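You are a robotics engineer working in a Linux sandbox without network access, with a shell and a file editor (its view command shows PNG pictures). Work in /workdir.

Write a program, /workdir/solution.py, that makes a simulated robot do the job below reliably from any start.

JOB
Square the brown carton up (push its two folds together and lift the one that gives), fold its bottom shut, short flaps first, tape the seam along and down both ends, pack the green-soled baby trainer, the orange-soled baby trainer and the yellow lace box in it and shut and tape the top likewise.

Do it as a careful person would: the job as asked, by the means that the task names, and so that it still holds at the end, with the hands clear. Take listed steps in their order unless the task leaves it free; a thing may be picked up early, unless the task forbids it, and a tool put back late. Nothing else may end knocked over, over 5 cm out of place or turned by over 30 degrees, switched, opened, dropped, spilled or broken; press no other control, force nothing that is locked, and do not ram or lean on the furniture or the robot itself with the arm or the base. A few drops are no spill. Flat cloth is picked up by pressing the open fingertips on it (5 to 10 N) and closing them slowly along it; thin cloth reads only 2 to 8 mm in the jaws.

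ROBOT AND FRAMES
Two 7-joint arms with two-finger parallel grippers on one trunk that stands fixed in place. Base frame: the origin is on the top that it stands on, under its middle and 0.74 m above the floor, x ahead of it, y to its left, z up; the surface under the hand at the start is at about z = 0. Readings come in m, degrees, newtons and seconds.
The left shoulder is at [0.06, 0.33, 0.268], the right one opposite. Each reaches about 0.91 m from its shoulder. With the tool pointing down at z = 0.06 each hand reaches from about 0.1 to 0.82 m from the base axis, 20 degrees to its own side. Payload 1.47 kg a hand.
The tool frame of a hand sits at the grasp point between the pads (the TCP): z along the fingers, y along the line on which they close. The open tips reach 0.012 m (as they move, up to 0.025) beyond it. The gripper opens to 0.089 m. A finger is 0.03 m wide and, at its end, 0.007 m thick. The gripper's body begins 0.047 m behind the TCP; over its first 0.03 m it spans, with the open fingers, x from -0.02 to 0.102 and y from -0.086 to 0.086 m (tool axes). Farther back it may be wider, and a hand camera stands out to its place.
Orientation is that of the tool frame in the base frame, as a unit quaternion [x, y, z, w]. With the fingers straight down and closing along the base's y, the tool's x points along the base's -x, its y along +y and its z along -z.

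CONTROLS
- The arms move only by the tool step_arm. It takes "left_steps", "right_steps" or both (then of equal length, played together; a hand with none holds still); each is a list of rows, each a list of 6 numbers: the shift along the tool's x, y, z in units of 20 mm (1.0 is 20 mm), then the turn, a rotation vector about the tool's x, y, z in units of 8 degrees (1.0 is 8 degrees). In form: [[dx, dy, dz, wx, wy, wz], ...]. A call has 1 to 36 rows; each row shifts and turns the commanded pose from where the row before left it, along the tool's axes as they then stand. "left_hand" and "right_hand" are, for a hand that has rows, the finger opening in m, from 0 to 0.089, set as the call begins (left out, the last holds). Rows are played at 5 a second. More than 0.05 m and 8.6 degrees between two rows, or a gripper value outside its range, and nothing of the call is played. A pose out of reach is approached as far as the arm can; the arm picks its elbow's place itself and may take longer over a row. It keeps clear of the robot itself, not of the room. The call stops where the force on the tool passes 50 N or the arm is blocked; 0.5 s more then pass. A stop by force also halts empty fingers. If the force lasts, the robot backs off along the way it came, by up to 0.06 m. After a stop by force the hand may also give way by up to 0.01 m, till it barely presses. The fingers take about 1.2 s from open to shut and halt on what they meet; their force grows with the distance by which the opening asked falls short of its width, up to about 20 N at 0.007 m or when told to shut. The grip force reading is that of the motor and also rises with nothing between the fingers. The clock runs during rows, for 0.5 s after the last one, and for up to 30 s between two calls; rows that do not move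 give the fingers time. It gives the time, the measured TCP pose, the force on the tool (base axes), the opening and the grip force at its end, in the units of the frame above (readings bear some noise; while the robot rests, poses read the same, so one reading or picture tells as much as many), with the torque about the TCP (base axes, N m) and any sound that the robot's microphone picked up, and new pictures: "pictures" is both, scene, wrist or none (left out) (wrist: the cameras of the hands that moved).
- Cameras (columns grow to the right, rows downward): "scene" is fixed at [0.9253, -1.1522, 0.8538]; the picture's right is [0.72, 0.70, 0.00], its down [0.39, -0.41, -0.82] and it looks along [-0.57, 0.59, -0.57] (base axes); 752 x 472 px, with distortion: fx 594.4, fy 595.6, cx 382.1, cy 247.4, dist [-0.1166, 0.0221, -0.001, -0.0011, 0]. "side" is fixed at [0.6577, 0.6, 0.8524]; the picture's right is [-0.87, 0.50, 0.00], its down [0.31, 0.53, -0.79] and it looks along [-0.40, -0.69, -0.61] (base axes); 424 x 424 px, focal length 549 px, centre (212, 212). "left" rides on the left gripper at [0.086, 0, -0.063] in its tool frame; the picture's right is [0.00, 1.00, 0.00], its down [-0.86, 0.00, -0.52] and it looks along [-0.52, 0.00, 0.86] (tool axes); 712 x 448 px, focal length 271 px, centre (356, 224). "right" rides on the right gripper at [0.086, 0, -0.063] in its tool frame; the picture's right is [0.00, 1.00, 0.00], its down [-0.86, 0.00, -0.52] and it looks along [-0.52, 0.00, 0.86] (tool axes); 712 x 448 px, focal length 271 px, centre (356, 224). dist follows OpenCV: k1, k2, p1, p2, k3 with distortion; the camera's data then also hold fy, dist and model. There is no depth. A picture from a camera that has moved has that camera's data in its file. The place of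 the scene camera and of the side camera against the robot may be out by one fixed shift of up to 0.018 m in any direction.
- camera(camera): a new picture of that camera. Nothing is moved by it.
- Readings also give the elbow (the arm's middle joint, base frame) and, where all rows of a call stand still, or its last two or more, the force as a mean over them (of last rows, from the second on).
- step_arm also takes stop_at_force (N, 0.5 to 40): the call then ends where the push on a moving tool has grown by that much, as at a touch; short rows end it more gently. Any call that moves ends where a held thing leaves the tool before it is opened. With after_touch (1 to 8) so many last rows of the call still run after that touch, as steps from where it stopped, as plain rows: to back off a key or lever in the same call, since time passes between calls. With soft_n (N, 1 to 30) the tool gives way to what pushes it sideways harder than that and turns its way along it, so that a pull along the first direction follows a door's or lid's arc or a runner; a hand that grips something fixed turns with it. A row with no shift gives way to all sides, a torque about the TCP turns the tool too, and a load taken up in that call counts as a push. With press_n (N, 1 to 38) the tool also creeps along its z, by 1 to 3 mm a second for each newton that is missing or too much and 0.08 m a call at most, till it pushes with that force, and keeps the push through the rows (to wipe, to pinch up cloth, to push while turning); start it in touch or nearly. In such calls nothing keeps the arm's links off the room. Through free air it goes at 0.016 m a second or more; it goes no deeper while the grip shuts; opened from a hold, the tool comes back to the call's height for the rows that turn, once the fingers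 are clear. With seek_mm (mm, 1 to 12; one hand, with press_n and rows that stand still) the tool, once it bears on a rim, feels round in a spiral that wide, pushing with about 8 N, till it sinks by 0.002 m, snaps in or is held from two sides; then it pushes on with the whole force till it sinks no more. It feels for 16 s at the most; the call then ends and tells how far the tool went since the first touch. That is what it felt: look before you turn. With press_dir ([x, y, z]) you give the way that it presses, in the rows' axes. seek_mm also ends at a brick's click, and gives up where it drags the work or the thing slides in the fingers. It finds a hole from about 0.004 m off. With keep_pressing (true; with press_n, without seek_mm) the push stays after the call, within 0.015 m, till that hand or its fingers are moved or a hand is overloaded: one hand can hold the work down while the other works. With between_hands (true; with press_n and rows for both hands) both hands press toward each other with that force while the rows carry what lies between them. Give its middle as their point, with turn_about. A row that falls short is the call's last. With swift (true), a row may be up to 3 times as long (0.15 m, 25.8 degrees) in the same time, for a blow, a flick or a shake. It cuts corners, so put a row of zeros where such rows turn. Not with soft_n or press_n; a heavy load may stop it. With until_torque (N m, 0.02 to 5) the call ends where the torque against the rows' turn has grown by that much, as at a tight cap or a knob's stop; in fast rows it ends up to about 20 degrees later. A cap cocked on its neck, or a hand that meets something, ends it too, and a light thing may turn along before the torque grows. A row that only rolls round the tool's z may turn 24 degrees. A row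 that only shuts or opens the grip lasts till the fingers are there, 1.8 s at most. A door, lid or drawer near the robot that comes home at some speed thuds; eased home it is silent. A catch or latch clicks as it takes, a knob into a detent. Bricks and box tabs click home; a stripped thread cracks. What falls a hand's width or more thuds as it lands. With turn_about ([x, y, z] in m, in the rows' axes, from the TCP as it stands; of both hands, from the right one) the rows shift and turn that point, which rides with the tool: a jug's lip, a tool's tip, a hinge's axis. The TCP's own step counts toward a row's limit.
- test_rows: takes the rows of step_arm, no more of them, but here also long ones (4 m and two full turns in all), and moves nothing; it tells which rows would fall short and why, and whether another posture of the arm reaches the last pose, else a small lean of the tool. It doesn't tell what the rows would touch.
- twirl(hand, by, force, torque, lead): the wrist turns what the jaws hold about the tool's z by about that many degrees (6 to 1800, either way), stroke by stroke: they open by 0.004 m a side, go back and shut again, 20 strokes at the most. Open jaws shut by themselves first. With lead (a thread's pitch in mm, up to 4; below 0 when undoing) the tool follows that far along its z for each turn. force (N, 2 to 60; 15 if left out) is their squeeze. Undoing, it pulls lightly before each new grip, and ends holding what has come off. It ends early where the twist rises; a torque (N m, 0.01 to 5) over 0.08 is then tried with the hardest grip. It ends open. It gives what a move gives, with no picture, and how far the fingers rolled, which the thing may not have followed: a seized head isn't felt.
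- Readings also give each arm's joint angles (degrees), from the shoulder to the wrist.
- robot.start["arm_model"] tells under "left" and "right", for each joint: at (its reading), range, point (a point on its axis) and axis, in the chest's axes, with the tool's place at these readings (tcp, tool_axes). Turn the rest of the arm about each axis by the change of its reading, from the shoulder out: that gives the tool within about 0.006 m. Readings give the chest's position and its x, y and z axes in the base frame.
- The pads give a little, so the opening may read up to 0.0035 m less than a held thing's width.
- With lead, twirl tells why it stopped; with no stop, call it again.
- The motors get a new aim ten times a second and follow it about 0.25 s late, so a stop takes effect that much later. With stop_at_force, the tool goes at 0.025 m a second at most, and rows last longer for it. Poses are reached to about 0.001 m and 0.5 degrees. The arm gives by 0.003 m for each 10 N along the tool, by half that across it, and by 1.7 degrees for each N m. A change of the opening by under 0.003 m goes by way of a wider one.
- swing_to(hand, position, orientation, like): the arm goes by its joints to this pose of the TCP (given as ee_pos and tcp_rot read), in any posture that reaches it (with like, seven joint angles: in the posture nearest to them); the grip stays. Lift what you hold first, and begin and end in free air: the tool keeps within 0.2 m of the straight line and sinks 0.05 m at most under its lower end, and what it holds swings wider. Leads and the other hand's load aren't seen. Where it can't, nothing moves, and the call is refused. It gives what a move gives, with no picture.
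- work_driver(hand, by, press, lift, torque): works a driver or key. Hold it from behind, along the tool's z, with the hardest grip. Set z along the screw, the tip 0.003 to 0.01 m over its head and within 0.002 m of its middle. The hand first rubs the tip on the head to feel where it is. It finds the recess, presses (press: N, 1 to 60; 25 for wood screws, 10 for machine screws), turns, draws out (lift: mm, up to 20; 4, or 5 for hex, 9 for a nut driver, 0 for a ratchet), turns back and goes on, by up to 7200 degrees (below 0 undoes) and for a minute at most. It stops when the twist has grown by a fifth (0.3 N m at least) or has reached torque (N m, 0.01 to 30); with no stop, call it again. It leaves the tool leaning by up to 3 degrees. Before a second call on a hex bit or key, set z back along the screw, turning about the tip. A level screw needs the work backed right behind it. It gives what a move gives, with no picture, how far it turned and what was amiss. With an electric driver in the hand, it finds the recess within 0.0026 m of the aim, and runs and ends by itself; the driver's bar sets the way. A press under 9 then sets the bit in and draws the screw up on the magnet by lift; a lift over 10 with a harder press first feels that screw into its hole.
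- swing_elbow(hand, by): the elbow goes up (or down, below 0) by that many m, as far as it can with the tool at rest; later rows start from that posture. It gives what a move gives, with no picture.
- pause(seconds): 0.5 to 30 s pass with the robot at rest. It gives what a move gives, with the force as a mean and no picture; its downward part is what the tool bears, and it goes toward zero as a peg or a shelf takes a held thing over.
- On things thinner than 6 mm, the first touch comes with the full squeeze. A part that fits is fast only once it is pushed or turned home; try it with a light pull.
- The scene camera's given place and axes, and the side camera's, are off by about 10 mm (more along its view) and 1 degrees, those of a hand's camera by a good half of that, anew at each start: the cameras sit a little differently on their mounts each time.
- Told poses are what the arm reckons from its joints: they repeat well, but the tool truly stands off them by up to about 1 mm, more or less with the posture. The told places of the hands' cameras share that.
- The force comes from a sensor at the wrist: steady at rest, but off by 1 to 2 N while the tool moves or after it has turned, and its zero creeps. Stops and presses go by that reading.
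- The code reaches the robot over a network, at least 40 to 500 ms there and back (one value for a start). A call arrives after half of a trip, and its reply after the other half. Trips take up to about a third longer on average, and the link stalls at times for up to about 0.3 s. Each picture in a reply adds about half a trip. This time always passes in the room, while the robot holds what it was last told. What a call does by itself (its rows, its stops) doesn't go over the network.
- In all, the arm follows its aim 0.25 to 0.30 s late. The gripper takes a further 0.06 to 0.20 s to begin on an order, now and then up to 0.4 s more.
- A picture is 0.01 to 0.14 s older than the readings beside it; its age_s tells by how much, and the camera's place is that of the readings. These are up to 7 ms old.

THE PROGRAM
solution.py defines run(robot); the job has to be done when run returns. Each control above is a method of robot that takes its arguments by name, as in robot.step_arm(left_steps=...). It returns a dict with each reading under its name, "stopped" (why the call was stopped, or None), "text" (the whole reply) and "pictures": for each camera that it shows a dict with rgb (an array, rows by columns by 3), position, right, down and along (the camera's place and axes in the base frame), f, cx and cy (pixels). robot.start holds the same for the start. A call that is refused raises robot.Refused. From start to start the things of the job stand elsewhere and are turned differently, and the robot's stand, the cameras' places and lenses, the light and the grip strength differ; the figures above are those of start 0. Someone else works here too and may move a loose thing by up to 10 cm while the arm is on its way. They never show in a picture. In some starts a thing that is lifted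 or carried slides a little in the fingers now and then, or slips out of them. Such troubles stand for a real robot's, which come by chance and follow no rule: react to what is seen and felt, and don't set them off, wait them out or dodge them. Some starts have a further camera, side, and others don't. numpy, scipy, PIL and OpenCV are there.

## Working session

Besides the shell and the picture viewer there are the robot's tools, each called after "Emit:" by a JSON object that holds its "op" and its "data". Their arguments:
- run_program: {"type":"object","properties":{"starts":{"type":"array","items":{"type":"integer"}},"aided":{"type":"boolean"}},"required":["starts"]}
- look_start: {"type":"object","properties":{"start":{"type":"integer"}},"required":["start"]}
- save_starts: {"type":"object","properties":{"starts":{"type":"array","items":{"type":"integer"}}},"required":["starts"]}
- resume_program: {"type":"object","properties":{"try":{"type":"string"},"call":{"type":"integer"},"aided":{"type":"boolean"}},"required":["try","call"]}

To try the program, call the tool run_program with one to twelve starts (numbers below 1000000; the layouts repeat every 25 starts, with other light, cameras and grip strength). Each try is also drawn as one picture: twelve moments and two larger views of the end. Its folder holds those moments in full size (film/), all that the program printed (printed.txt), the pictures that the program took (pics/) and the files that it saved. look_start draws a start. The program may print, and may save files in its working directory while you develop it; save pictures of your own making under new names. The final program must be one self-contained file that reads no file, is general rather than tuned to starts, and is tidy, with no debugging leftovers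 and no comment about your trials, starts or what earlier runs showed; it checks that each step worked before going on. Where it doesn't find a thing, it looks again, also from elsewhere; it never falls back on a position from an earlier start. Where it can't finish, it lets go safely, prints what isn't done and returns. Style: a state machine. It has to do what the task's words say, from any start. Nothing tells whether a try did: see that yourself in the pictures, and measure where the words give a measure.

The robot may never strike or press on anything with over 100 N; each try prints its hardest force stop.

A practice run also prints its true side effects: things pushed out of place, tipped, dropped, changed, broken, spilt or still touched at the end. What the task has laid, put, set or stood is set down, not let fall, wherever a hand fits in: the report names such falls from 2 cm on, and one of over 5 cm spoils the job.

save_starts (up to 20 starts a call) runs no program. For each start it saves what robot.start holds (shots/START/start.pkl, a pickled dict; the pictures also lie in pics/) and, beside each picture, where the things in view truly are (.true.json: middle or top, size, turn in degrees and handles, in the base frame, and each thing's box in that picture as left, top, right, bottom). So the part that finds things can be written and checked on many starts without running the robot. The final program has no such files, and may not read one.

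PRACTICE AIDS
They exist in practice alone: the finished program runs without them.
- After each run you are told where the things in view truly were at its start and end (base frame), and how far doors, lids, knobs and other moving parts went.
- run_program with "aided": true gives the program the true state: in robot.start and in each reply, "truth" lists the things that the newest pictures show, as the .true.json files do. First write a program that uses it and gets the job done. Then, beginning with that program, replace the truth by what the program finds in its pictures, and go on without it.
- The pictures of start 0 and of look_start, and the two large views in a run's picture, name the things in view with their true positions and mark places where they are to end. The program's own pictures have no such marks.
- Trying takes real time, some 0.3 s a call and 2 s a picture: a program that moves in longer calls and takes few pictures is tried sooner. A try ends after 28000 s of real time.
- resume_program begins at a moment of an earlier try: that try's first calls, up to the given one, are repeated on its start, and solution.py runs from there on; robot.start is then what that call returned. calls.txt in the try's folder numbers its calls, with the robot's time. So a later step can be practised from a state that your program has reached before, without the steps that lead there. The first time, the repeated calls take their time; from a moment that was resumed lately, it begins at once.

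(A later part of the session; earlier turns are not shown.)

```bash
cd /workdir && cat src/a_geom.py src/b_arm.py
```

```text
"""Squares up a flat carton, shuts and tapes its bottom, packs it, and shuts and tapes its top.

Lengths are in metres and angles in degrees; a pose is a 4 x 4 matrix in the base frame.
The job is the state machine in class Job; Eyes finds things, Rig moves the arms.
"""
import collections
import itertools
import re

import cv2
import numpy as np
from numpy.linalg import inv, norm
from scipy.ndimage import map_coordinates
from scipy.optimize import least_squares
from scipy.sparse.csgraph import dijkstra
from scipy.spatial.transform import Rotation

LEFT, RIGHT = 'left', 'right'
HANDS = (LEFT, RIGHT)
SIDE = {LEFT: 1, RIGHT: -1}
OTHER = {LEFT: RIGHT, RIGHT: LEFT}
X, Y, Z = np.eye(3)
OPEN = 0.089


class Trouble(Exception):
    """A step did not come out as it should."""


# ---------------------------------------------------------------- geometry

def sin(angle):
    return np.sin(np.radians(angle))


def cos(angle):
    return np.cos(np.radians(angle))


def wrap(angle, period=360):
    return (angle + period / 2) % period - period / 2


def shift(*offset):
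    T = np.eye(4)
    T[:3, 3] = np.ravel(offset)
    return T


def turn(axis, angle):
    T = np.eye(4)
    T[:3, :3] = Rotation.from_rotvec(np.radians(angle) * np.asarray(axis)).as_matrix()
    return T


def on_table(x, y, yaw=0.0):
    return shift(x, y, 0) @ turn(Z, yaw)


def yaw_of(T):
    return np.degrees(np.arctan2(T[1, 0], T[0, 0]))


def raised(T, height):
    return shift(0, 0, height) @ T


def apply(T, points):
    return np.asarray(points, float) @ T[:3, :3].T + T[:3, 3]


def down(heading):
    """The tool pointing down, with its camera toward the heading."""
    return turn(Z, heading) @ turn(X, 180)


def gap(a, b):
    """Distance and angle between two poses."""
    cosine = (np.trace(a[:3, :3].T @ b[:3, :3]) - 1) / 2
    return norm(a[:3, 3] - b[:3, 3]), np.degrees(np.arccos(np.clip(cosine, -1, 1)))


def rotation_vector(T):
    return Rotation.from_matrix(T[:3, :3]).as_rotvec(degrees=True)


def blend(a, b, share):
    T = a @ turn(rotation_vector(inv(a) @ b), share)
    T[:3, 3] += share * (b[:3, 3] - a[:3, 3])
    return T


def fill_in(ways, step, angle):
    """Cuts each hand's list of poses into short steps that the hands take together."""
    paths = {hand: [way[0]] for hand, way in ways.items()}
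    for i in range(1, max(map(len, ways.values()))):
        legs = {hand: (paths[hand][-1], way[min(i, len(way) - 1)]) for hand, way in ways.items()}
        count = max(1, int(np.ceil(max(np.max(np.divide(gap(*leg), (step, angle))) for leg in legs.values()))))
        for hand, leg in legs.items():
            paths[hand] += [blend(*leg, (k + 1) / count) for k in range(count)]
    return paths


class Block:
    """A box in a frame, given by its ranges along that frame's axes."""

    def __init__(self, frame, *ranges):
        self.frame = frame @ shift(np.mean(ranges, axis=1))
        self.back = inv(self.frame)
        self.half = np.ptp(ranges, axis=1) / 2

    def distance(self, points):
        excess = np.abs(apply(self.back, points)) - self.half
        return norm(np.maximum(excess, 0), axis=-1) + np.minimum(excess.max(-1), 0)


def nearest(blocks, points):
    return min(block.distance(points).min() for block in blocks)


# ---------------------------------------------------------------- the arms

def chain(link, radius, *points):
    """Balls (link, x, y, z, radius) that fill a tube through the points."""
    balls = []
        count = int(np.ceil(norm(np.subtract(a, b)) / (0.9 * radius)))
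        balls += [(link, *p, radius) for p in np.linspace(a, b, count, endpoint=False)]
    return balls + [(link, *points[-1], radius)]


def spin(axis, radians):
    """Rotation matrices about one coordinate axis."""
    i, j = (axis + 1) % 3, (axis + 2) % 3
    R = np.zeros(np.shape(radians) + (3, 3))
    R[..., axis, axis] = 1
    R[..., i, i] = R[..., j, j] = np.cos(radians)
    R[..., j, i] = np.sin(radians)
    R[..., i, j] = -R[..., j, i]
    return R


class Arm:
    """Kinematics of one arm, and its shape as balls. Q is a stack of postures."""

    LIMITS = np.array([[-175, 175], [-116, 118], [-175, 175], [-3, 181], [-175, 175], [-95, 178], [-175, 175]])
    LINKS = np.array([[0, 0, 0], [0, 0, 0], [0, 0, 0], [0.0525, 0, 0.293], [-0.0775, 0, 0.3425],
                      [0, 0, 0], [-0.076, 0, 0.2469]])
    SHAPE = np.array(
        chain(0, 0.052, (0, 0, -0.22), (0, 0, 0))
        + chain(2, 0.046, (0, 0.075, 0), (0, 0.072, 0.11), (0, 0, 0.15), (0, 0, 0.21))
        + chain(3, 0.046, (0.026, 0, 0.25), (0.0525, 0, 0.293))
        + chain(4, 0.043, (0, -0.065, 0), (-0.0775, -0.06, 0.07), (-0.0775, 0, 0.13), (-0.0775, 0, 0.23))
        + chain(5, 0.038, (0, 0.025, -0.088), (0, 0.05, -0.0625), (0, 0.05, 0))
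        + chain(6, 0.042, (0, 0, 0), (-0.076, 0, 0), (-0.076, 0, 0.09))
        + [(7, 0, y, -0.115, 0.037) for y in (-0.015, 0.015)] + [(7, 0, y, -0.075, 0.032) for y in (-0.022, 0.022)]
        + [(7, -0.038, 0, -0.095, 0.024), (7, 0.088, 0, -0.072, 0.02), (7, 0.06, 0, -0.098, 0.015)])
    TOOL_FLIP = np.array([-1, -1, 1])

    def __init__(self, side):
        self.shoulder = np.array([0.06, 0.33 * side, 0.268])
        self.sense = np.array([-side, 1] * 3 + [-side], float)
        self.link = self.SHAPE[:, 0].astype(int)
        self.centres = self.SHAPE[:, 1:4] * [1, -side, 1]
        self.radii = self.SHAPE[:, 4]
        a, b = self.link[:, None], self.link[None]
        self.pairs = np.nonzero((a <= 2) & (b >= 5) | (a == 0) & (b >= 3) | (a == 4) & (b == 7)
                                | (a == 2) & (b == 4) & (self.centres[None, :, 2] > 0.15))

    def frames(self, Q):
        """Axes and origins of the base, the six inner links and the tool."""
        Q = np.radians(np.atleast_2d(Q)) * self.sense
        R, P = [np.tile(np.eye(3), (len(Q), 1, 1))], [np.tile(self.shoulder, (len(Q), 1))]
        for i in range(7):
            P.append(P[-1] + R[-1] @ self.LINKS[i])
            R.append(R[-1] @ spin(1 if i % 2 else 2, Q[:, i]))
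        R[-1] = R[-1] * self.TOOL_FLIP
        return np.stack(R, 1), np.stack(P, 1)

    def tool(self, q):
        R, P = self.frames(q)
        T = shift(P[0, 7])
        T[:3, :3] = R[0, 7]
        return T

    def balls(self, Q, extra):
        """Centres and radii of the arm's balls, followed by extra ones that ride on the tool."""
        R, P = self.frames(Q)
        link = np.r_[self.link, np.full(len(extra), 7)]
        centres = np.vstack([self.centres, extra[:, :3]])
        return P[:, link] + np.einsum('nkij,kj->nki', R[:, link], centres), np.r_[self.radii, extra[:, 3]]

    def spare_travel(self, Q):
        return np.minimum(Q - self.LIMITS[:, 0], self.LIMITS[:, 1] - Q).min(-1)

    def postures(self, T):
        """All postures that put the tool at T, one for each branch and setting of the last joint."""
        rolls = np.arange(-170, 171, 5.0)
        q7 = np.radians(np.tile(rolls, 2)) * self.sense[6]
        R6 = (T[:3, :3] * self.TOOL_FLIP) @ spin(2, -q7)
        reach = T[:3, 3] - R6 @ self.LINKS[6] - self.shoulder
        upper, fore = self.LINKS[3], self.LINKS[4]
        with np.errstate(invalid='ignore'):
            bend = np.arccos(((reach ** 2).sum(1) - upper @ upper - fore @ fore) / (2 * norm(upper) * norm(fore)))
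            q4 = np.arctan2(upper[0], upper[2]) - np.arctan2(fore[0], fore[2]) + bend
            in_forearm = spin(1, -q4) @ upper + fore
            in_wrist = np.einsum('nji,nj->ni', R6, reach)
            q5 = np.arcsin(-in_wrist[:, 1] / in_forearm[:, 0])
        q5[len(rolls):] = np.pi - q5[len(rolls):]
        q6 = np.arctan2(in_forearm[:, 0] * np.cos(q5), in_forearm[:, 2]) - np.arctan2(in_wrist[:, 0], in_wrist[:, 2])
        R3 = R6 @ spin(1, -q6) @ spin(2, -q5) @ spin(1, -q4)
        Q = np.column_stack([np.arctan2(R3[:, 1, 2], R3[:, 0, 2]), np.arccos(np.clip(R3[:, 2, 2], -1, 1)),
                             np.arctan2(R3[:, 2, 1], -R3[:, 2, 0]), q4, q5, q6, q7])
        Q = np.vstack([Q, Q * [1, -1, 1, 1, 1, 1, 1] + [np.pi, 0, np.pi, 0, 0, 0, 0]])
        Q = wrap(np.degrees(Q) * self.sense)
        return Q[self.spare_travel(Q) > 0]

    def follow(self, Q, path):
        """The postures by which step_arm takes the tool along the path from each of Q, and the worst miss."""
        Q = np.atleast_2d(Q)
        track, miss = [], np.zeros(len(Q))
        for T in path:
            for gain in (0.5, 1, 1):
                R, P = self.frames(Q)
                axes = np.stack([R[:, i + 1, :, 1 if i % 2 else 2] * self.sense[i] for i in range(7)], 1)
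                J = np.concatenate([np.cross(axes, P[:, 7:] - P[:, 1:]), 0.3 * axes], 2)
                E = T[:3, :3] @ R[:, 7].transpose(0, 2, 1)
                error = np.c_[T[:3, 3] - P[:, 7], 0.15 * (E[:, [2, 0, 1], [1, 2, 0]] - E[:, [1, 2, 0], [2, 0, 1]])]
                step = J @ np.linalg.solve(J.transpose(0, 2, 1) @ J + 1e-5 * np.eye(6), error[..., None])
                Q = Q + gain * np.degrees(step[..., 0])
            miss = np.maximum(miss, norm(error, axis=1))
            track.append(Q)
        return np.stack(track, 1), miss


def tip_length(width):
    """How far the fingertips reach beyond the TCP at an opening."""
    return np.interp(width, [0, 0.03, 0.06, 0.075, OPEN], [0.0245, 0.024, 0.021, 0.017, 0.012])


def finger_balls(width):
    tip = tip_length(width)
    return np.array([(0, s * (width / 2 + out), tip - back, 0.014) for s in (-1, 1)
                     for out, back in ((0.003, 0.012), (0.008, 0.036), (0.018, 0.06), (0.028, 0.08))])


NO_BALLS = np.zeros((0, 4))
BASE = np.eye(4)
MAST = [Block(BASE, (-0.03, 0.03), (-0.03, 0.03), (0, 2)), Block(BASE, (-0.09, 0.07), (-0.035, 0.035), (0, 0.11))]
FENCE = [Block(BASE, (-2, 2), (-2, 2), (-1, 0)), Block(BASE, (0.61, 2), (-2, 2), (0, 2)),
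         Block(BASE, (-2, -0.31), (-2, 2), (0, 2)), Block(BASE, (0.0, 2), (0.5, 2), (0, 2))]
REST = np.array([-5.0, -44, 0, 132, 0, 92, -5])
TOO_AWKWARD = 25


class Rig:
    """Moves the arms, keeping them clear of each other and of the known obstacles."""

    def __init__(self, robot):
        self.robot = robot
        self.reply = robot.start
        self.arms = {hand: Arm(SIDE[hand]) for hand in HANDS}
        self.aim = {hand: self.pose(hand) for hand in HANDS}
        self.load = {hand: NO_BALLS for hand in HANDS}
        self.obstacles = {'mast': MAST, 'fence': FENCE}
        self.sounds = []

    # readings

    def pose(self, hand):
        T = shift(self.reply[hand + '_ee_pos'])
        T[:3, :3] = Rotation.from_quat(self.reply[hand + '_tcp_rot']).as_matrix()
        return T

    def joints(self, hand):
        return np.array(self.reply[hand + '_joint angles'], float)

    def force(self, hand):
        return np.array(self.reply[hand + '_ft_force'], float)

    def width(self, hand):
        return self.reply[hand + '_width']

    # planning

    def balls(self, hand, Q):
        return self.arms[hand].balls(Q, np.vstack([finger_balls(self.width(hand)), self.load[hand]]))

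    def clearance(self, hand, Q, touching=None):
        """For each posture the arm's distance from itself and from the room.

        With touching, the obstacles it names do not count, nor do the fingers and their load.
        """
        arm = self.arms[hand]
        centres, radii = self.balls(hand, Q)
        i, j = arm.pairs
        own = (norm(centres[:, i] - centres[:, j], axis=2) - radii[i] - radii[j]).min(1)
        moving = slice(np.count_nonzero(arm.link == 0), len(radii) if touching is None else len(arm.link))
        blocks = [b for name, group in self.obstacles.items() if name not in (touching or ()) for b in group]
        room = np.min([(b.distance(centres[:, moving]) - radii[moving]).min(1) for b in blocks], axis=0)
        trunk, held = slice(np.count_nonzero(arm.link <= 4)), slice(len(arm.link), None)
        return own, np.minimum(room, ball_gap(centres[:, trunk], radii[trunk], centres[:, held], radii[held]))

    def spacing(self, hand, Q):
        """For each posture the arm's distance from the other arm as it stands."""
        return ball_gap(*self.balls(hand, Q), *self.balls(OTHER[hand], self.joints(OTHER[hand])))

    def tracks(self, hand, path, touching):
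        """The joint tracks by which the arm can follow a path, with their costs, the easiest first."""
        arm = self.arms[hand]
        starts = arm.postures(path[0])
        if not len(starts):
            return []
        Q, miss = arm.follow(starts, path)
        jump = np.abs(np.diff(Q, axis=1, prepend=Q[:, :1])).max((1, 2))
        costs = (shortfall(arm.spare_travel(Q).min(1), 22, 6) + (jump / 25) ** 2 + 1000 * (miss > 0.01)
                 + ((Q[:, :, [1, 2, 4]] / [90, 200, 200]) ** 2).sum(2).mean(1)
                 + ((Q[:, 0] - self.joints(hand)) ** 2).sum(1) / 400 ** 2)
        Q = Q[:, np.unique(np.linspace(0, len(path) - 1, 40).round().astype(int))]
        found = []
        for k in np.flatnonzero(costs < TOO_AWKWARD):
            own, room = (d.min() for d in self.clearance(hand, Q[k], touching))
            found.append((costs[k] + shortfall(own, 0.07, 0.012) + shortfall(room, 0.025, 0.007), Q[k]))
        return sorted(found, key=lambda track: track[0])

    def plan(self, ways, touching=(), partner=None):
        """The cost and the joint tracks of the easiest manner to follow the ways.

        With a way for one hand only, partner is the posture of the other arm.
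        """
        options = {hand: self.tracks(hand, path, touching) for hand, path in fill_in(ways, 0.03, 8).items()}
        for hand in set(HANDS) - set(ways):
            options[hand] = [(0, np.array([self.joints(hand) if partner is None else partner]))]
        right = [(cost, Q, self.balls(RIGHT, Q)) for cost, Q in options[RIGHT]]
        best = np.inf, None
        for left_cost, left_track in options[LEFT]:
            left_balls = self.balls(LEFT, left_track) if left_cost < best[0] else None
            for right_cost, right_track, right_balls in right:
                if left_cost + right_cost >= best[0]:
                    break
                cost = left_cost + right_cost + shortfall(ball_gap(*left_balls, *right_balls).min(), 0.06, 0.011)
                if cost < best[0]:
                    best = cost, {LEFT: left_track, RIGHT: right_track}
        return best

    def choose(self, hand, ways, touching=(), good=2.0):
        """The first of the ways that the arm follows with ease while the other rests, or else
        the least awkward: (index, cost)."""
        costs = []
        for way in ways:
            costs.append(self.plan({hand: way}, touching, REST)[0])
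            if costs[-1] < good:
                break
        return int(np.argmin(costs)), min(costs)

    def route(self, hand, goal, attempt=0):
        """Postures through which the arm can swing to the goal, or None. Each attempt finds another way.

        What the hand carries is not tipped about the line between the pads, on which it could turn.
        """
        arm, start = self.arms[hand], self.joints(hand)
        ends = np.array([start, goal])
        at_ends = np.array([*self.clearance(hand, ends), self.spacing(hand, ends)]) - 0.004
        random, berth = np.random.default_rng(attempt), (0, 0.012, 0, 0.025, 0.005)[attempt]
        lever = norm(self.load[hand][:, :3], axis=1).max(initial=0)

        def pitch(Q):
            up = arm.frames(Q)[0][:, 7, 2]
            return np.degrees(np.arctan2(up[:, 0], -up[:, 2]))

        def free(Q):
            away = np.abs(Q[:, None] - ends).max(2)
            needed = np.minimum((at_ends[:, None] + (0.0004 + berth / 30) * away).min(2), np.add([[0.05], [0.03], [0.06]], berth))
            distances = np.array([*self.clearance(hand, Q), self.spacing(hand, Q)])
            tipped = np.abs(pitch(Q) - pitch(ends).mean()) - np.ptp(pitch(ends)) / 2
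            return (distances > needed).all(0) & (tipped * lever < 2)

        def line(a, b):
            return np.linspace(a, b, int(np.abs(a - b).max() / 3) + 2)

        def samples(spread):
            """Postures near the straight way of the joints, and some that hold the tool over its straight way."""
            shares = random.uniform(0, 1, 300)
            Q = start + shares[:, None] * (goal - start) + random.normal(0, spread, (300, 7))
            for k in range(0, 300, 2):
                T = blend(arm.tool(start), arm.tool(goal), np.clip(1.4 * shares[k] - 0.2, 0, 1))
                T[:3, 3] += random.uniform((-1, -1, 0), (1, 1, 2)) * spread / 300
                yaw, lean = random.normal(0, spread, 2)
                T[:3, :3] = (turn(Z, yaw / 2) @ turn(np.cross(Z, T[:3, 1]), lean) @ T)[:3, :3]
                options = arm.postures(T)
                if len(options):
                    Q[k] = options[norm(options - Q[k], axis=1).argmin()]
            return Q[(arm.spare_travel(Q) > 10) & free(Q)][:30]

        if at_ends[2, 1] < 0.01:
            return None
        nodes, verdicts = ends, {(0, 1): False} if attempt > 1 else {}
        for spread in (0, 15, 25, 40, 60):
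            if spread:
                nodes = np.vstack([nodes, samples(spread)])
            lengths = norm((nodes[:, None] - nodes) * [1, 1, 1, 1, 0.6, 0.6, 0.3], axis=2) + 10
            while True:
                for edge in (edge for edge, clear in verdicts.items() if not clear):
                    lengths[edge] = lengths[edge[::-1]] = 0
                before = dijkstra(lengths, indices=1, return_predecessors=True)[1]
                if before[0] < 0:
                    break
                stops = [0]
                while stops[-1] != 1:
                    stops.append(before[stops[-1]])
                for edge in zip(stops, stops[1:]):
                    if edge not in verdicts:
                        verdicts[edge] = free(line(*nodes[list(edge)])).all()
                    if not verdicts[edge]:
                        break
                else:
                    return nodes[stops[1:]]
        return None

    # motion

    def take_in(self, reply):
        self.reply = reply
        for line in reply['text'].splitlines():
            if line.startswith('heard:'):
                self.sounds += [word.strip() for word in line[6:].split(',')]

    def swing(self, hand, goal):
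        """One straight move of the joints, in halves where the tool would stray far; returns whether it got there."""
        arm, start = self.arms[hand], self.joints(hand)
        T = arm.tool(goal)
        places = arm.frames(np.linspace(start, goal, 9))[1][:, 7]
        strays = (norm(places - np.linspace(places[0], places[-1], 9), axis=1).max() > 0.14
                  or places[:, 2].min() < places[[0, -1], 2].min() - 0.03)
        if not strays:
            try:
                self.take_in(self.robot.swing_to(hand=hand, position=T[:3, 3].tolist(), like=goal.tolist(),
                                                 orientation=Rotation.from_matrix(T[:3, :3]).as_quat().tolist()))
            except self.robot.Refused:
                if np.abs(goal - start).max() < 15:
                    return False
            else:
                self.aim[hand] = self.pose(hand) if self.reply['stopped'] else T
                if self.reply['stopped']:
                    raise Trouble(f'the {hand} arm was stopped on its way')
                return np.abs(self.joints(hand) - goal).max() < 12
        return self.swing(hand, (start + goal) / 2) and self.swing(hand, goal)

    def travel(self, hand, goal):
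        for attempt in range(5):
            stops = self.route(hand, goal, attempt)
            if stops is not None and all(self.swing(hand, q) for q in stops):
                return
        raise Trouble(f'the {hand} arm has no free way')

    def ready(self, ways, touching=()):
        """Brings each hand to the start of its way, in a posture that suits all of the way."""
        cost, tracks = self.plan(ways, touching)
        if cost > TOO_AWKWARD:
            raise Trouble('the work is out of reach for the ' + ' and '.join(ways) + ' arm')
        order = sorted(ways, key=lambda hand: -self.spacing(hand, tracks[hand][:1])[0])
        if len(ways) > 1 and self.route(order[0], tracks[order[0]][0]) is None:
            self.rest(order[1])
        for hand in order:
            self.travel(hand, tracks[hand][0])

    def rest(self, hand):
        """Takes the hand up and out of the way, before its own shoulder."""
        if np.abs(self.joints(hand) - REST).max() > 8:
            self.travel(hand, REST)

    def move(self, ways, widths=None, step=0.025, angle=6.0, settle=0, **options):
        """Takes the hands through their poses together; returns whether they got to the end."""
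        paths = fill_in({hand: [self.aim[hand], *way] for hand, way in ways.items()}, step, angle)
        paths = {hand: path[1:] + path[-1:] * settle for hand, path in paths.items()}
        options.update({hand + '_hand': float(width) for hand, width in (widths or {}).items()})
        done = 0
        while done < max(map(len, paths.values())):
            for hand, path in paths.items():
                part = [self.aim[hand], *path[done:done + 36]]
                steps = [inv(a) @ b for a, b in zip(part, part[1:])]
                options[hand + '_steps'] = [np.r_[T[:3, 3] / 0.02, rotation_vector(T) / 8].tolist() for T in steps]
                self.aim[hand] = part[-1]
            self.take_in(self.robot.step_arm(**options))
            stopped = self.reply['stopped'] or ''
            if not stopped and 'out of reach' not in self.reply['text']:
                done += 36
                continue
            self.aim.update({hand: self.pose(hand) for hand in (HANDS if stopped else ways)})
            # Fingers that come off card they pressed on are reported as if they had lost it.
            parted = re.search(r'row (\d+) \((\w+) hand\): the held thing left', stopped)
            if not parted or len(self.load[parted[2]]):
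                return False
            done += max(int(parted[1]) - 2, 0)
        return True

    def follow(self, ways, **options):
        """As move, for a motion that has to get to its end."""
        if not self.move(ways, **options):
            raise Trouble('a move of the ' + ' and '.join(ways) + ' hand was cut short')

    def grip(self, widths):
        self.move({hand: [self.aim[hand]] for hand in widths}, widths, settle=1)

    def touch(self, hand, T, force):
        """Moves slowly toward T; returns whether the hand met something."""
        self.move({hand: [T]}, step=0.002, stop_at_force=force)
        return bool(self.reply['stopped'])


def ball_gap(centres_a, radii_a, centres_b, radii_b):
    """The least distance between two sets of balls, for each of a stack of such sets."""
    squares = ((centres_a ** 2).sum(2)[:, :, None] + (centres_b ** 2).sum(2)[:, None]
               - 2 * centres_a @ centres_b.transpose(0, 2, 1))
    return (np.sqrt(np.maximum(squares, 0)) - radii_a[:, None] - radii_b).min((1, 2))


def shortfall(value, wanted, scale):
    return (np.maximum(0, wanted - value) / scale) ** 2
```

```bash
cd /workdir && cat src/c_things.py src/d1_sight.py
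```

```text
# ---------------------------------------------------------------- the things

GREEN, ORANGE, LACES = 'green-soled trainer', 'orange-soled trainer', 'lace box'
GUN, CARTON, LEAFLET = 'tape gun', 'carton', 'leaflet'
GOODS = (LACES, ORANGE, GREEN)

# A thing's frame lies on the table under it. A trainer's x points to its toe, the gun's to its nose.
EXTENT = {GREEN: ((-0.074, 0.074), (-0.0265, 0.0265), (0, 0.058)),
          ORANGE: ((-0.074, 0.074), (-0.0265, 0.0265), (0, 0.058)),
          LACES: ((-0.045, 0.045), (-0.02, 0.02), (0, 0.026)),
          GUN: ((-0.153, 0.153), (-0.056, 0.069), (0, 0.058))}

# The carton's y runs along its seams. While it lies, its frame is under the long wall that is
# lowest, its top flaps point along x, and the fold that gives is toward -y.
LENGTH, WIDTH, WALL, FLAP, CARD = 0.22, 0.15, 0.092, 0.075, 0.004
TUBE = WALL + 2 * FLAP
END, FLANK = LENGTH / 2 + CARD, WIDTH / 2 + CARD

# The stances that the carton goes through, with its reach along x and its height in each.
FLAT, LYING, INVERTED, ON_SIDE, UPRIGHT = 'flat', 'lying', 'inverted', 'on its side', 'upright'
REACH = {FLAT: TUBE / 2, LYING: TUBE / 2, INVERTED: FLANK, ON_SIDE: 0.0855, UPRIGHT: FLANK}
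HEIGHT = {FLAT: 0.013, LYING: 2 * FLANK, INVERTED: 0.171, ON_SIDE: 2 * FLANK, UPRIGHT: 0.096}
SHEET = ((-TUBE / 2, TUBE / 2), (-LENGTH / 2 - WIDTH, LENGTH / 2), (0, HEIGHT[FLAT]))

GUN_ROLLER, GUN_NOSE, ROLLER_RADIUS = (0.139, -0.044, 0.029), (0.151, 0, 0), 0.012
GUN_BALLS = np.array([(0.139, -0.044, z, 0.013) for z in (0.01, 0.029, 0.048)]
                     + [(0.105, -0.015, z, 0.018) for z in (0.012, 0.044)]
                     + [(0.035 + 0.032 * cos(a), 0.015 + 0.032 * sin(a), z, 0.024)
                        for a in range(0, 360, 45) for z in (0.016, 0.042)]
                     + [(x, -0.012, 0.029, 0.02) for x in (-0.035, -0.07)])

# The leaflet's frame is at the middle of its front edge, with x pointing in under its face.
LEAFLET_WIDTH, LEAFLET_FACE, LEAFLET_LEAN = 0.42, 0.297, 26.8


def corners(ranges):
    return np.array(list(itertools.product(*ranges)), float)


def footprint(name, pose):
    """Points spread over the patch of table that a thing covers."""
    along, across, _ = EXTENT[name]
    return apply(pose, corners((np.linspace(*along, 7), np.linspace(*across, 3), [0.01])))


def blocks_of(name, pose):
    if name == LEAFLET:
        return [Block(pose @ turn(Y, LEAFLET_LEAN), (0, 0.06), (-LEAFLET_WIDTH / 2, LEAFLET_WIDTH / 2), (0, LEAFLET_FACE))]
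    return [Block(pose, *EXTENT[name])]


def oval(x, y, z, length, width=None, count=12):
    angles = np.linspace(0, 360, count, endpoint=False)
    return np.c_[x + length / 2 * cos(angles), y + (width or length) / 2 * sin(angles), np.full(count, z)]


def border(ranges, out):
    """Points round the top of a box, this far outside it."""
    along, across = (np.linspace(low - out, high + out, 5) for low, high in ranges[:2])
    return np.array([(x, y, ranges[2][1]) for x in along for y in across if x in along[::4] or y in across[::4]])


# A thing is found by its marks, and then measured by the outline that its parts have in one colour.
Looks = collections.namedtuple('Looks', 'marks colour parts')


def box_looks(colour, ranges):
    marks = [(colour, border(ranges, -0.006)), ('not ' + colour, border(ranges, 0.008))]
    return Looks(marks, colour, lambda: [corners(ranges)])


def trainer_looks(colour):
    marks = [('white', oval(-0.044, 0, 0.057, 0.016, 0.006)), (colour, oval(-0.044, 0, 0.057, 0.044, 0.028)),
             (colour, oval(-0.004, 0, 0.052, 0.03, 0.01)), ('black', oval(0.042, 0, 0.035, 0.02, 0.012))]
    heel = np.vstack([oval(-0.04, 0, 0.003, 0.068, 0.047), oval(-0.042, 0, 0.03, 0.06, 0.042), oval(-0.044, 0, 0.057, 0.05, 0.03)])
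    front = np.vstack([oval(0.014, 0, 0.004, 0.11, 0.054), oval(0.02, 0, 0.02, 0.108, 0.052), oval(-0.01, 0, 0.05, 0.04, 0.02)])
    return Looks(marks, 'not grey', lambda: [heel, front])


def gun_looks():
    marks = [('red', oval(0.035, 0.015, 0.056, 0.056)), ('orange', oval(0.035, 0.015, 0.054, 0.093)),
             ('red', oval(-0.09, -0.012, 0.04, 0.11, 0.008))]
    handle = np.array([(x, -0.012 + y, 0.029 + z) for x in (-0.152, -0.026) for y, z, _ in oval(0, 0, 0, 0.024, 0.036)])
    return Looks(marks, 'red', lambda: [oval(0.035, 0.015, 0.055, 0.073, count=24), handle])


def carton_looks(stance, flaps):
    """The squared carton. Its shape has a skew and, while it stands, a change of angle for each upper flap."""
    reach, height = REACH[stance], HEIGHT[stance]
    inside = np.add(((-reach, reach), (-END, END), (0, height)), (CARD, -CARD))

    def parts(skew=0.0, *bends):
        shear = np.eye(4)
        shear[1, 0 if flaps else 2] = skew
        shapes = [np.vstack([corners(inside + CARD * np.outer(axis, (-1, 1))) for axis in (X, Y, Z)])]
        for k, bend in enumerate(bends):
            out, half, z = ((LENGTH / 2, WIDTH / 2 - CARD, height - 2 * CARD), (WIDTH / 2, LENGTH / 2, height - CARD))[k % 2]
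            hinge = turn(Z, 90 - 90 * k) @ shift(out, 0, z) @ turn(Y, -flaps[k % 2] - bend)
            shapes.append(apply(hinge, corners(((0, CARD), (-half, half), (0, FLAP)))))
        return [apply(shear, shape) for shape in shapes]

    marks = [('card', border(((-reach, reach), (-END, END), (0, z)), -0.007)) for z in (0.007, height - 0.007)]
    if flaps and not flaps[1]:
        marks.append(('card', corners(((-WIDTH / 2, WIDTH / 2), (-0.1, 0, 0.1), [height + FLAP - 0.02]))))
    return Looks(marks, 'card', parts)


LOOKS = {GREEN: trainer_looks('green'), ORANGE: trainer_looks('orange'), GUN: gun_looks(),
         LACES: box_looks('yellow', EXTENT[LACES]), CARTON: box_looks('card', SHEET)}


# ---------------------------------------------------------------- pictures

# Ranges of hue, saturation and brightness, once the bare table is made a grey of brightness 1.
COLOURS = {'card': ((14, 46), (0.23, 1), (0.12, 9)), 'yellow': ((41, 64), (0.36, 1), (0.35, 9)),
           'red': ((-18, 14), (0.36, 1), (0.25, 9)), 'orange': ((10, 38), (0.48, 1), (0.4, 9)),
           'green': ((70, 150), (0.22, 1), (0.35, 9)), 'black': ((-180, 180), (0, 0.4), (0, 0.5)),
           'white': ((-180, 180), (0, 0.2), (1.1, 9)), 'grey': ((-180, 180), (0, 0.2), (0.48, 1.32))}
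PLAIN_GREY = np.full(3, 160.0)
SPHERE = np.array([p / norm(p) for p in corners([(-1, 0, 1)] * 3) if p.any()])


class View:
    """One picture from a hand's camera, sorted into colours."""

    def __init__(self, hand, picture, balls, mount, grey):
        self.hand, self.rgb, self.focal = hand, picture['rgb'], picture['f']
        self.centre = np.array([picture['cx'], picture['cy']]) - 0.5
        self.told = shift(picture['position'])
        self.told[:3, :3] = np.column_stack([picture[axis] for axis in ('right', 'down', 'along')])
        self.adjust(mount, grey)
        hidden = np.zeros(self.rgb.shape[:2], np.uint8)
        for points in balls[:, None, :3] + (balls[:, 3, None, None] + 0.006) * SPHERE:
            if apply(self.back, points)[:, 2].min() > 0.01:
                cv2.fillConvexPoly(hidden, cv2.convexHull(self.pixels(points).astype(np.int32)), 1)
        self.clear = hidden == 0

    def adjust(self, mount, grey):
        """Takes on how the camera truly sits on its mount, and the colour in which it shows the table."""
        self.pose = self.told @ mount
        self.back = inv(self.pose)
        self.hsv = cv2.cvtColor(cv2.GaussianBlur((self.rgb / grey).astype(np.float32), (0, 0), 0.7), cv2.COLOR_RGB2HSV)
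        self.hsv[..., 0] = wrap(self.hsv[..., 0])

    def pixels(self, points):
        seen = apply(self.back, points)
        return self.centre + self.focal * seen[..., :2] / np.maximum(seen[..., 2:], 1e-3)

    def rays(self, pixels):
        rays = np.c_[(pixels - self.centre) / self.focal, np.ones(len(pixels))]
        return rays / norm(rays, axis=1, keepdims=True)

    def read(self, image, points):
        return map_coordinates(image, self.pixels(points).T[::-1], np.float64, order=1).T

    def sees(self, points):
        return self.read(self.clear, points) > 0.99

    def mask(self, colour):
        if colour.startswith('not '):
            return ~self.mask(colour[4:])
        return cv2.inRange(self.hsv, *np.array(COLOURS[colour], float).T) > 0

    def edge_distance(self, colour):
        """For each pixel how far it lies outside the patches of a colour; below 0 inside."""
        patches = cv2.morphologyEx((self.mask(colour) & self.clear).astype(np.uint8), cv2.MORPH_CLOSE, np.ones((3, 3)))
        outlines = cv2.findContours(patches, cv2.RETR_EXTERNAL, cv2.CHAIN_APPROX_SIMPLE)[0]
        filled = cv2.drawContours(0 * patches, [c for c in outlines if cv2.contourArea(c) > 40], -1, 1, -1)
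        outside, inside = (cv2.distanceTransform(m, cv2.DIST_L2, cv2.DIST_MASK_PRECISE) for m in (1 - filled, filled | ~self.clear))
        return cv2.GaussianBlur(np.clip(outside - inside + filled - 0.5, -50, 50), (0, 0), 1)

    def outline(self, parts):
        """Points along the visible outline of some convex parts, as weights on the parts' corners."""
        points = np.vstack(parts)
        pixels, unit = self.pixels(points).astype(np.float32), np.eye(len(points))
        indices = np.split(np.arange(len(points)), np.cumsum([len(part) for part in parts])[:-1])
        rings = [k[cv2.convexHull(pixels[k], returnPoints=False).ravel()] for k in indices]
        weights = []
        for ring in rings:
            for i, j in zip(ring, np.roll(ring, 1)):
                count = int(np.clip(norm(pixels[i] - pixels[j]) / 5, 1, 40))
                for share in (np.arange(count) + 0.5) / count:
                    weight = share * unit[i] + (1 - share) * unit[j]
                    if all(cv2.pointPolygonTest(pixels[other], weight @ pixels, True) < -1 for other in rings if other is not ring):
                        weights.append(weight)
        weights = np.reshape(weights, (-1, len(points)))
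        return weights[self.sees(weights @ points)]


def share_of(views, colour, points):
    """For each point the share of the views seeing it that show the colour there; NaN if none sees it."""
    seen = np.array([view.sees(points) for view in views])
    shown = np.array([view.read(view.mask(colour), points) for view in views])
    return (shown * seen).sum(0) / np.where(seen.any(0), seen.sum(0), np.nan)


def search(views, marks, area, yaws):
    """The pose on the table at which the marks, pairs of a colour and points, match the views best."""
    cell = 0.005
    margin = int(max(norm(points[:, :2], axis=1).max() for _, points in marks) / cell) + 2
    xs, ys = (np.arange(low - margin * cell, high + margin * cell, cell) for low, high in area)
    size = len(xs) - 2 * margin, len(ys) - 2 * margin
    scores = np.ones((len(yaws), *size))
    for colour, points in marks:
        shares = share_of(views, colour, np.stack(np.meshgrid(xs, ys, points[0, 2], indexing='ij'), -1)[:, :, 0])
        shares = cv2.GaussianBlur(np.nan_to_num(shares, nan=0.8 if colour.startswith('not') else 0.2), (0, 0), 0.7)
        for k, yaw in enumerate(yaws):
            offsets = np.round(apply(turn(Z, yaw), points)[:, :2] / cell).astype(int) + margin
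            scores[k] *= np.mean([shares[i:i + size[0], j:j + size[1]] for i, j in offsets], 0)
    k, i, j = np.unravel_index(scores.argmax(), scores.shape)
    return on_table(xs[i + margin], ys[j + margin], yaws[k]), scores.max() ** (1 / len(marks))


def fit_outline(views, colour, parts_at, spreads):
    """Finds the values, each within about its spread of 0, for which the outline of parts_at(*values) runs
    round the patches of a colour. Returns them with the share of the outline that does."""
    edges = [view.edge_distance(colour) for view in views]

    def misses(values, outlines):
        points = np.vstack(parts_at(*values * spreads))
        return np.concatenate([view.read(edge, weights @ points) for view, edge, weights in zip(views, edges, outlines)])

    values = np.zeros(len(spreads))
    for tolerance in (6, 3, 1.5, 1):
        outlines = [view.outline(parts_at(*values * spreads)) for view in views]
        values = least_squares(lambda values: np.r_[misses(values, outlines), values], values, loss='cauchy',
                               f_scale=tolerance, xtol=1e-3, max_nfev=25).x
    left = misses(values, outlines)
    return values * spreads, np.count_nonzero(np.abs(left) < 3) / max(len(left), 20)


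def crossing(view_a, rays_a, view_b, rays_b, mounts):
    """Where pairs of rays from two views meet, by how many pixels they miss, and the sine of their angle."""
    A, B = view_a.told @ mounts[view_a.hand], view_b.told @ mounts[view_b.hand]
    a, b, base = rays_a @ A[:3, :3].T, rays_b @ B[:3, :3].T, B[:3, 3] - A[:3, 3]
    normal = np.cross(a, b)
    sine = norm(normal, axis=1) + 1e-9
    depth = (np.cross(base, b) * normal).sum(1) / sine ** 2
    return A[:3, 3] + depth[:, None] * a, view_a.focal * (normal @ base) / sine / np.clip(depth, 0.01, 0.6), sine


def match_features(views):
    """For each two views the rays to the features that both show."""
    found = []
    for view in views:
        keys, descriptors = cv2.SIFT_create(contrastThreshold=0.015).detectAndCompute(view.rgb, view.clear.astype(np.uint8))
        if len(keys) > 2:
            found.append((view, view.rays(np.array([key.pt for key in keys]) - 0.25), descriptors))
    pairs = []
    for (view_a, rays_a, seen_a), (view_b, rays_b, seen_b) in itertools.combinations(found, 2):
        matches = [m for m, n in cv2.BFMatcher().knnMatch(seen_a, seen_b, 2) if m.distance < 0.8 * n.distance]
        a, b = rays_a[[m.queryIdx for m in matches]], rays_b[[m.trainIdx for m in matches]]
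        _, miss, sine = crossing(view_a, a, view_b, b, dict.fromkeys(HANDS, BASE))
        good = (np.abs(miss) < 14) & (sine > 0.12)
        pairs.append((view_a, a[good], view_b, b[good]))
    return pairs


def calibrate(pairs):
    """How each camera must be off its told place for the rays to the same features to meet."""
    def mounts(values):
        return {hand: shift(v[:3] * 0.005) @ turn(v[3:], 0.5) for hand, v in zip(HANDS, values.reshape(2, 6))}

    values = np.zeros(12)
    for tolerance in (3, 1, 0.5):
        values = least_squares(lambda v: np.concatenate([crossing(*pair, mounts(v))[1] for pair in pairs] + [0.3 * v]),
                               values, loss='cauchy', f_scale=tolerance, xtol=1e-3).x
    return mounts(values)


def table_grey(views):
    pixels = np.vstack([cv2.blur(view.rgb, (5, 5))[view.clear][::7] for view in views]) + 1.0
    grey = PLAIN_GREY
    for tint in (1.4, 1.12, 1.08):
        ratios = pixels / grey
        grey = np.median(pixels[(ratios.max(1) < tint * ratios.min(1)) & (ratios.min(1) > 0.55)], axis=0)
    return grey


def find_leaflet(pairs, mounts):
    """The leaflet's pose, from the features that lie in a plane leaning as its face does; None if too few do."""
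    points = np.vstack([p[(np.abs(miss) < 1) & (sine > 0.2)] for p, miss, sine in (crossing(*pair, mounts) for pair in pairs)])
    points = points[Block(BASE, (-0.5, 0.65), (-0.9, 0.45), (0.02, 0.28)).distance(points) < 0]
    face, heading = points[:0], 0
    for yaw in range(0, 360, 2):
        depths = points @ (turn(Z, yaw) @ turn(Y, LEAFLET_LEAN))[:3, 0]
        for near in np.abs(depths - depths[::5, None]) < 0.005:
            if near.sum() > len(face):
                face, heading = points[near], yaw
    if len(face) < 25:
        return None
    x, y, z = apply(turn(Z, -heading), face).T
    slope, offset = np.polyfit(y, x - z * sin(LEAFLET_LEAN) / cos(LEAFLET_LEAN), 1)
    middles = np.arange(y.min(), y.max(), 0.002)
    covered = (np.abs(y - middles[:, None]) < LEAFLET_WIDTH / 2).sum(1)
    middle = middles[covered >= covered.max() - 1].mean()
    return turn(Z, heading) @ on_table(offset + slope * middle, middle, -np.degrees(slope))


def locate(views, looks, area, yaws, guesses=(), spreads=()):
    """Where a thing is: (how well it fits, pose, further values of its shape)."""
    found, score = search(views, looks.marks, area, yaws)
    best = 0, None, None
    for start in [found, *guesses] if score > 0.45 else guesses:
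        values, fit = fit_outline(views, looks.colour, lambda *v: [apply(start @ on_table(*v[:3]), part) for part in looks.parts(*v[3:])],
                                  np.array([0.02, 0.02, 10, *spreads]))
        if fit > best[0]:
            best = fit, start @ on_table(*values[:3]), values[3:]
    return best


def facing_sheet(views, sheet):
    """The flat carton's outline is the same either way round, but the slots between its upper flaps are not."""
    def slot_brightness(T):
        lines = [apply(T, corners(((-0.11, -0.09, -0.07, 0.07, 0.09, 0.11), [LENGTH / 2 - WIDTH + off], [0.01])))
                 for off in np.arange(-0.008, 0.009, 0.001)]
        return min(np.concatenate([view.read(view.hsv[..., 2], line)[view.sees(line)] for view in views] + [[1]]).mean() for line in lines)

    return min(sheet, sheet @ on_table(0, -WIDTH, 180), key=slot_brightness)
```

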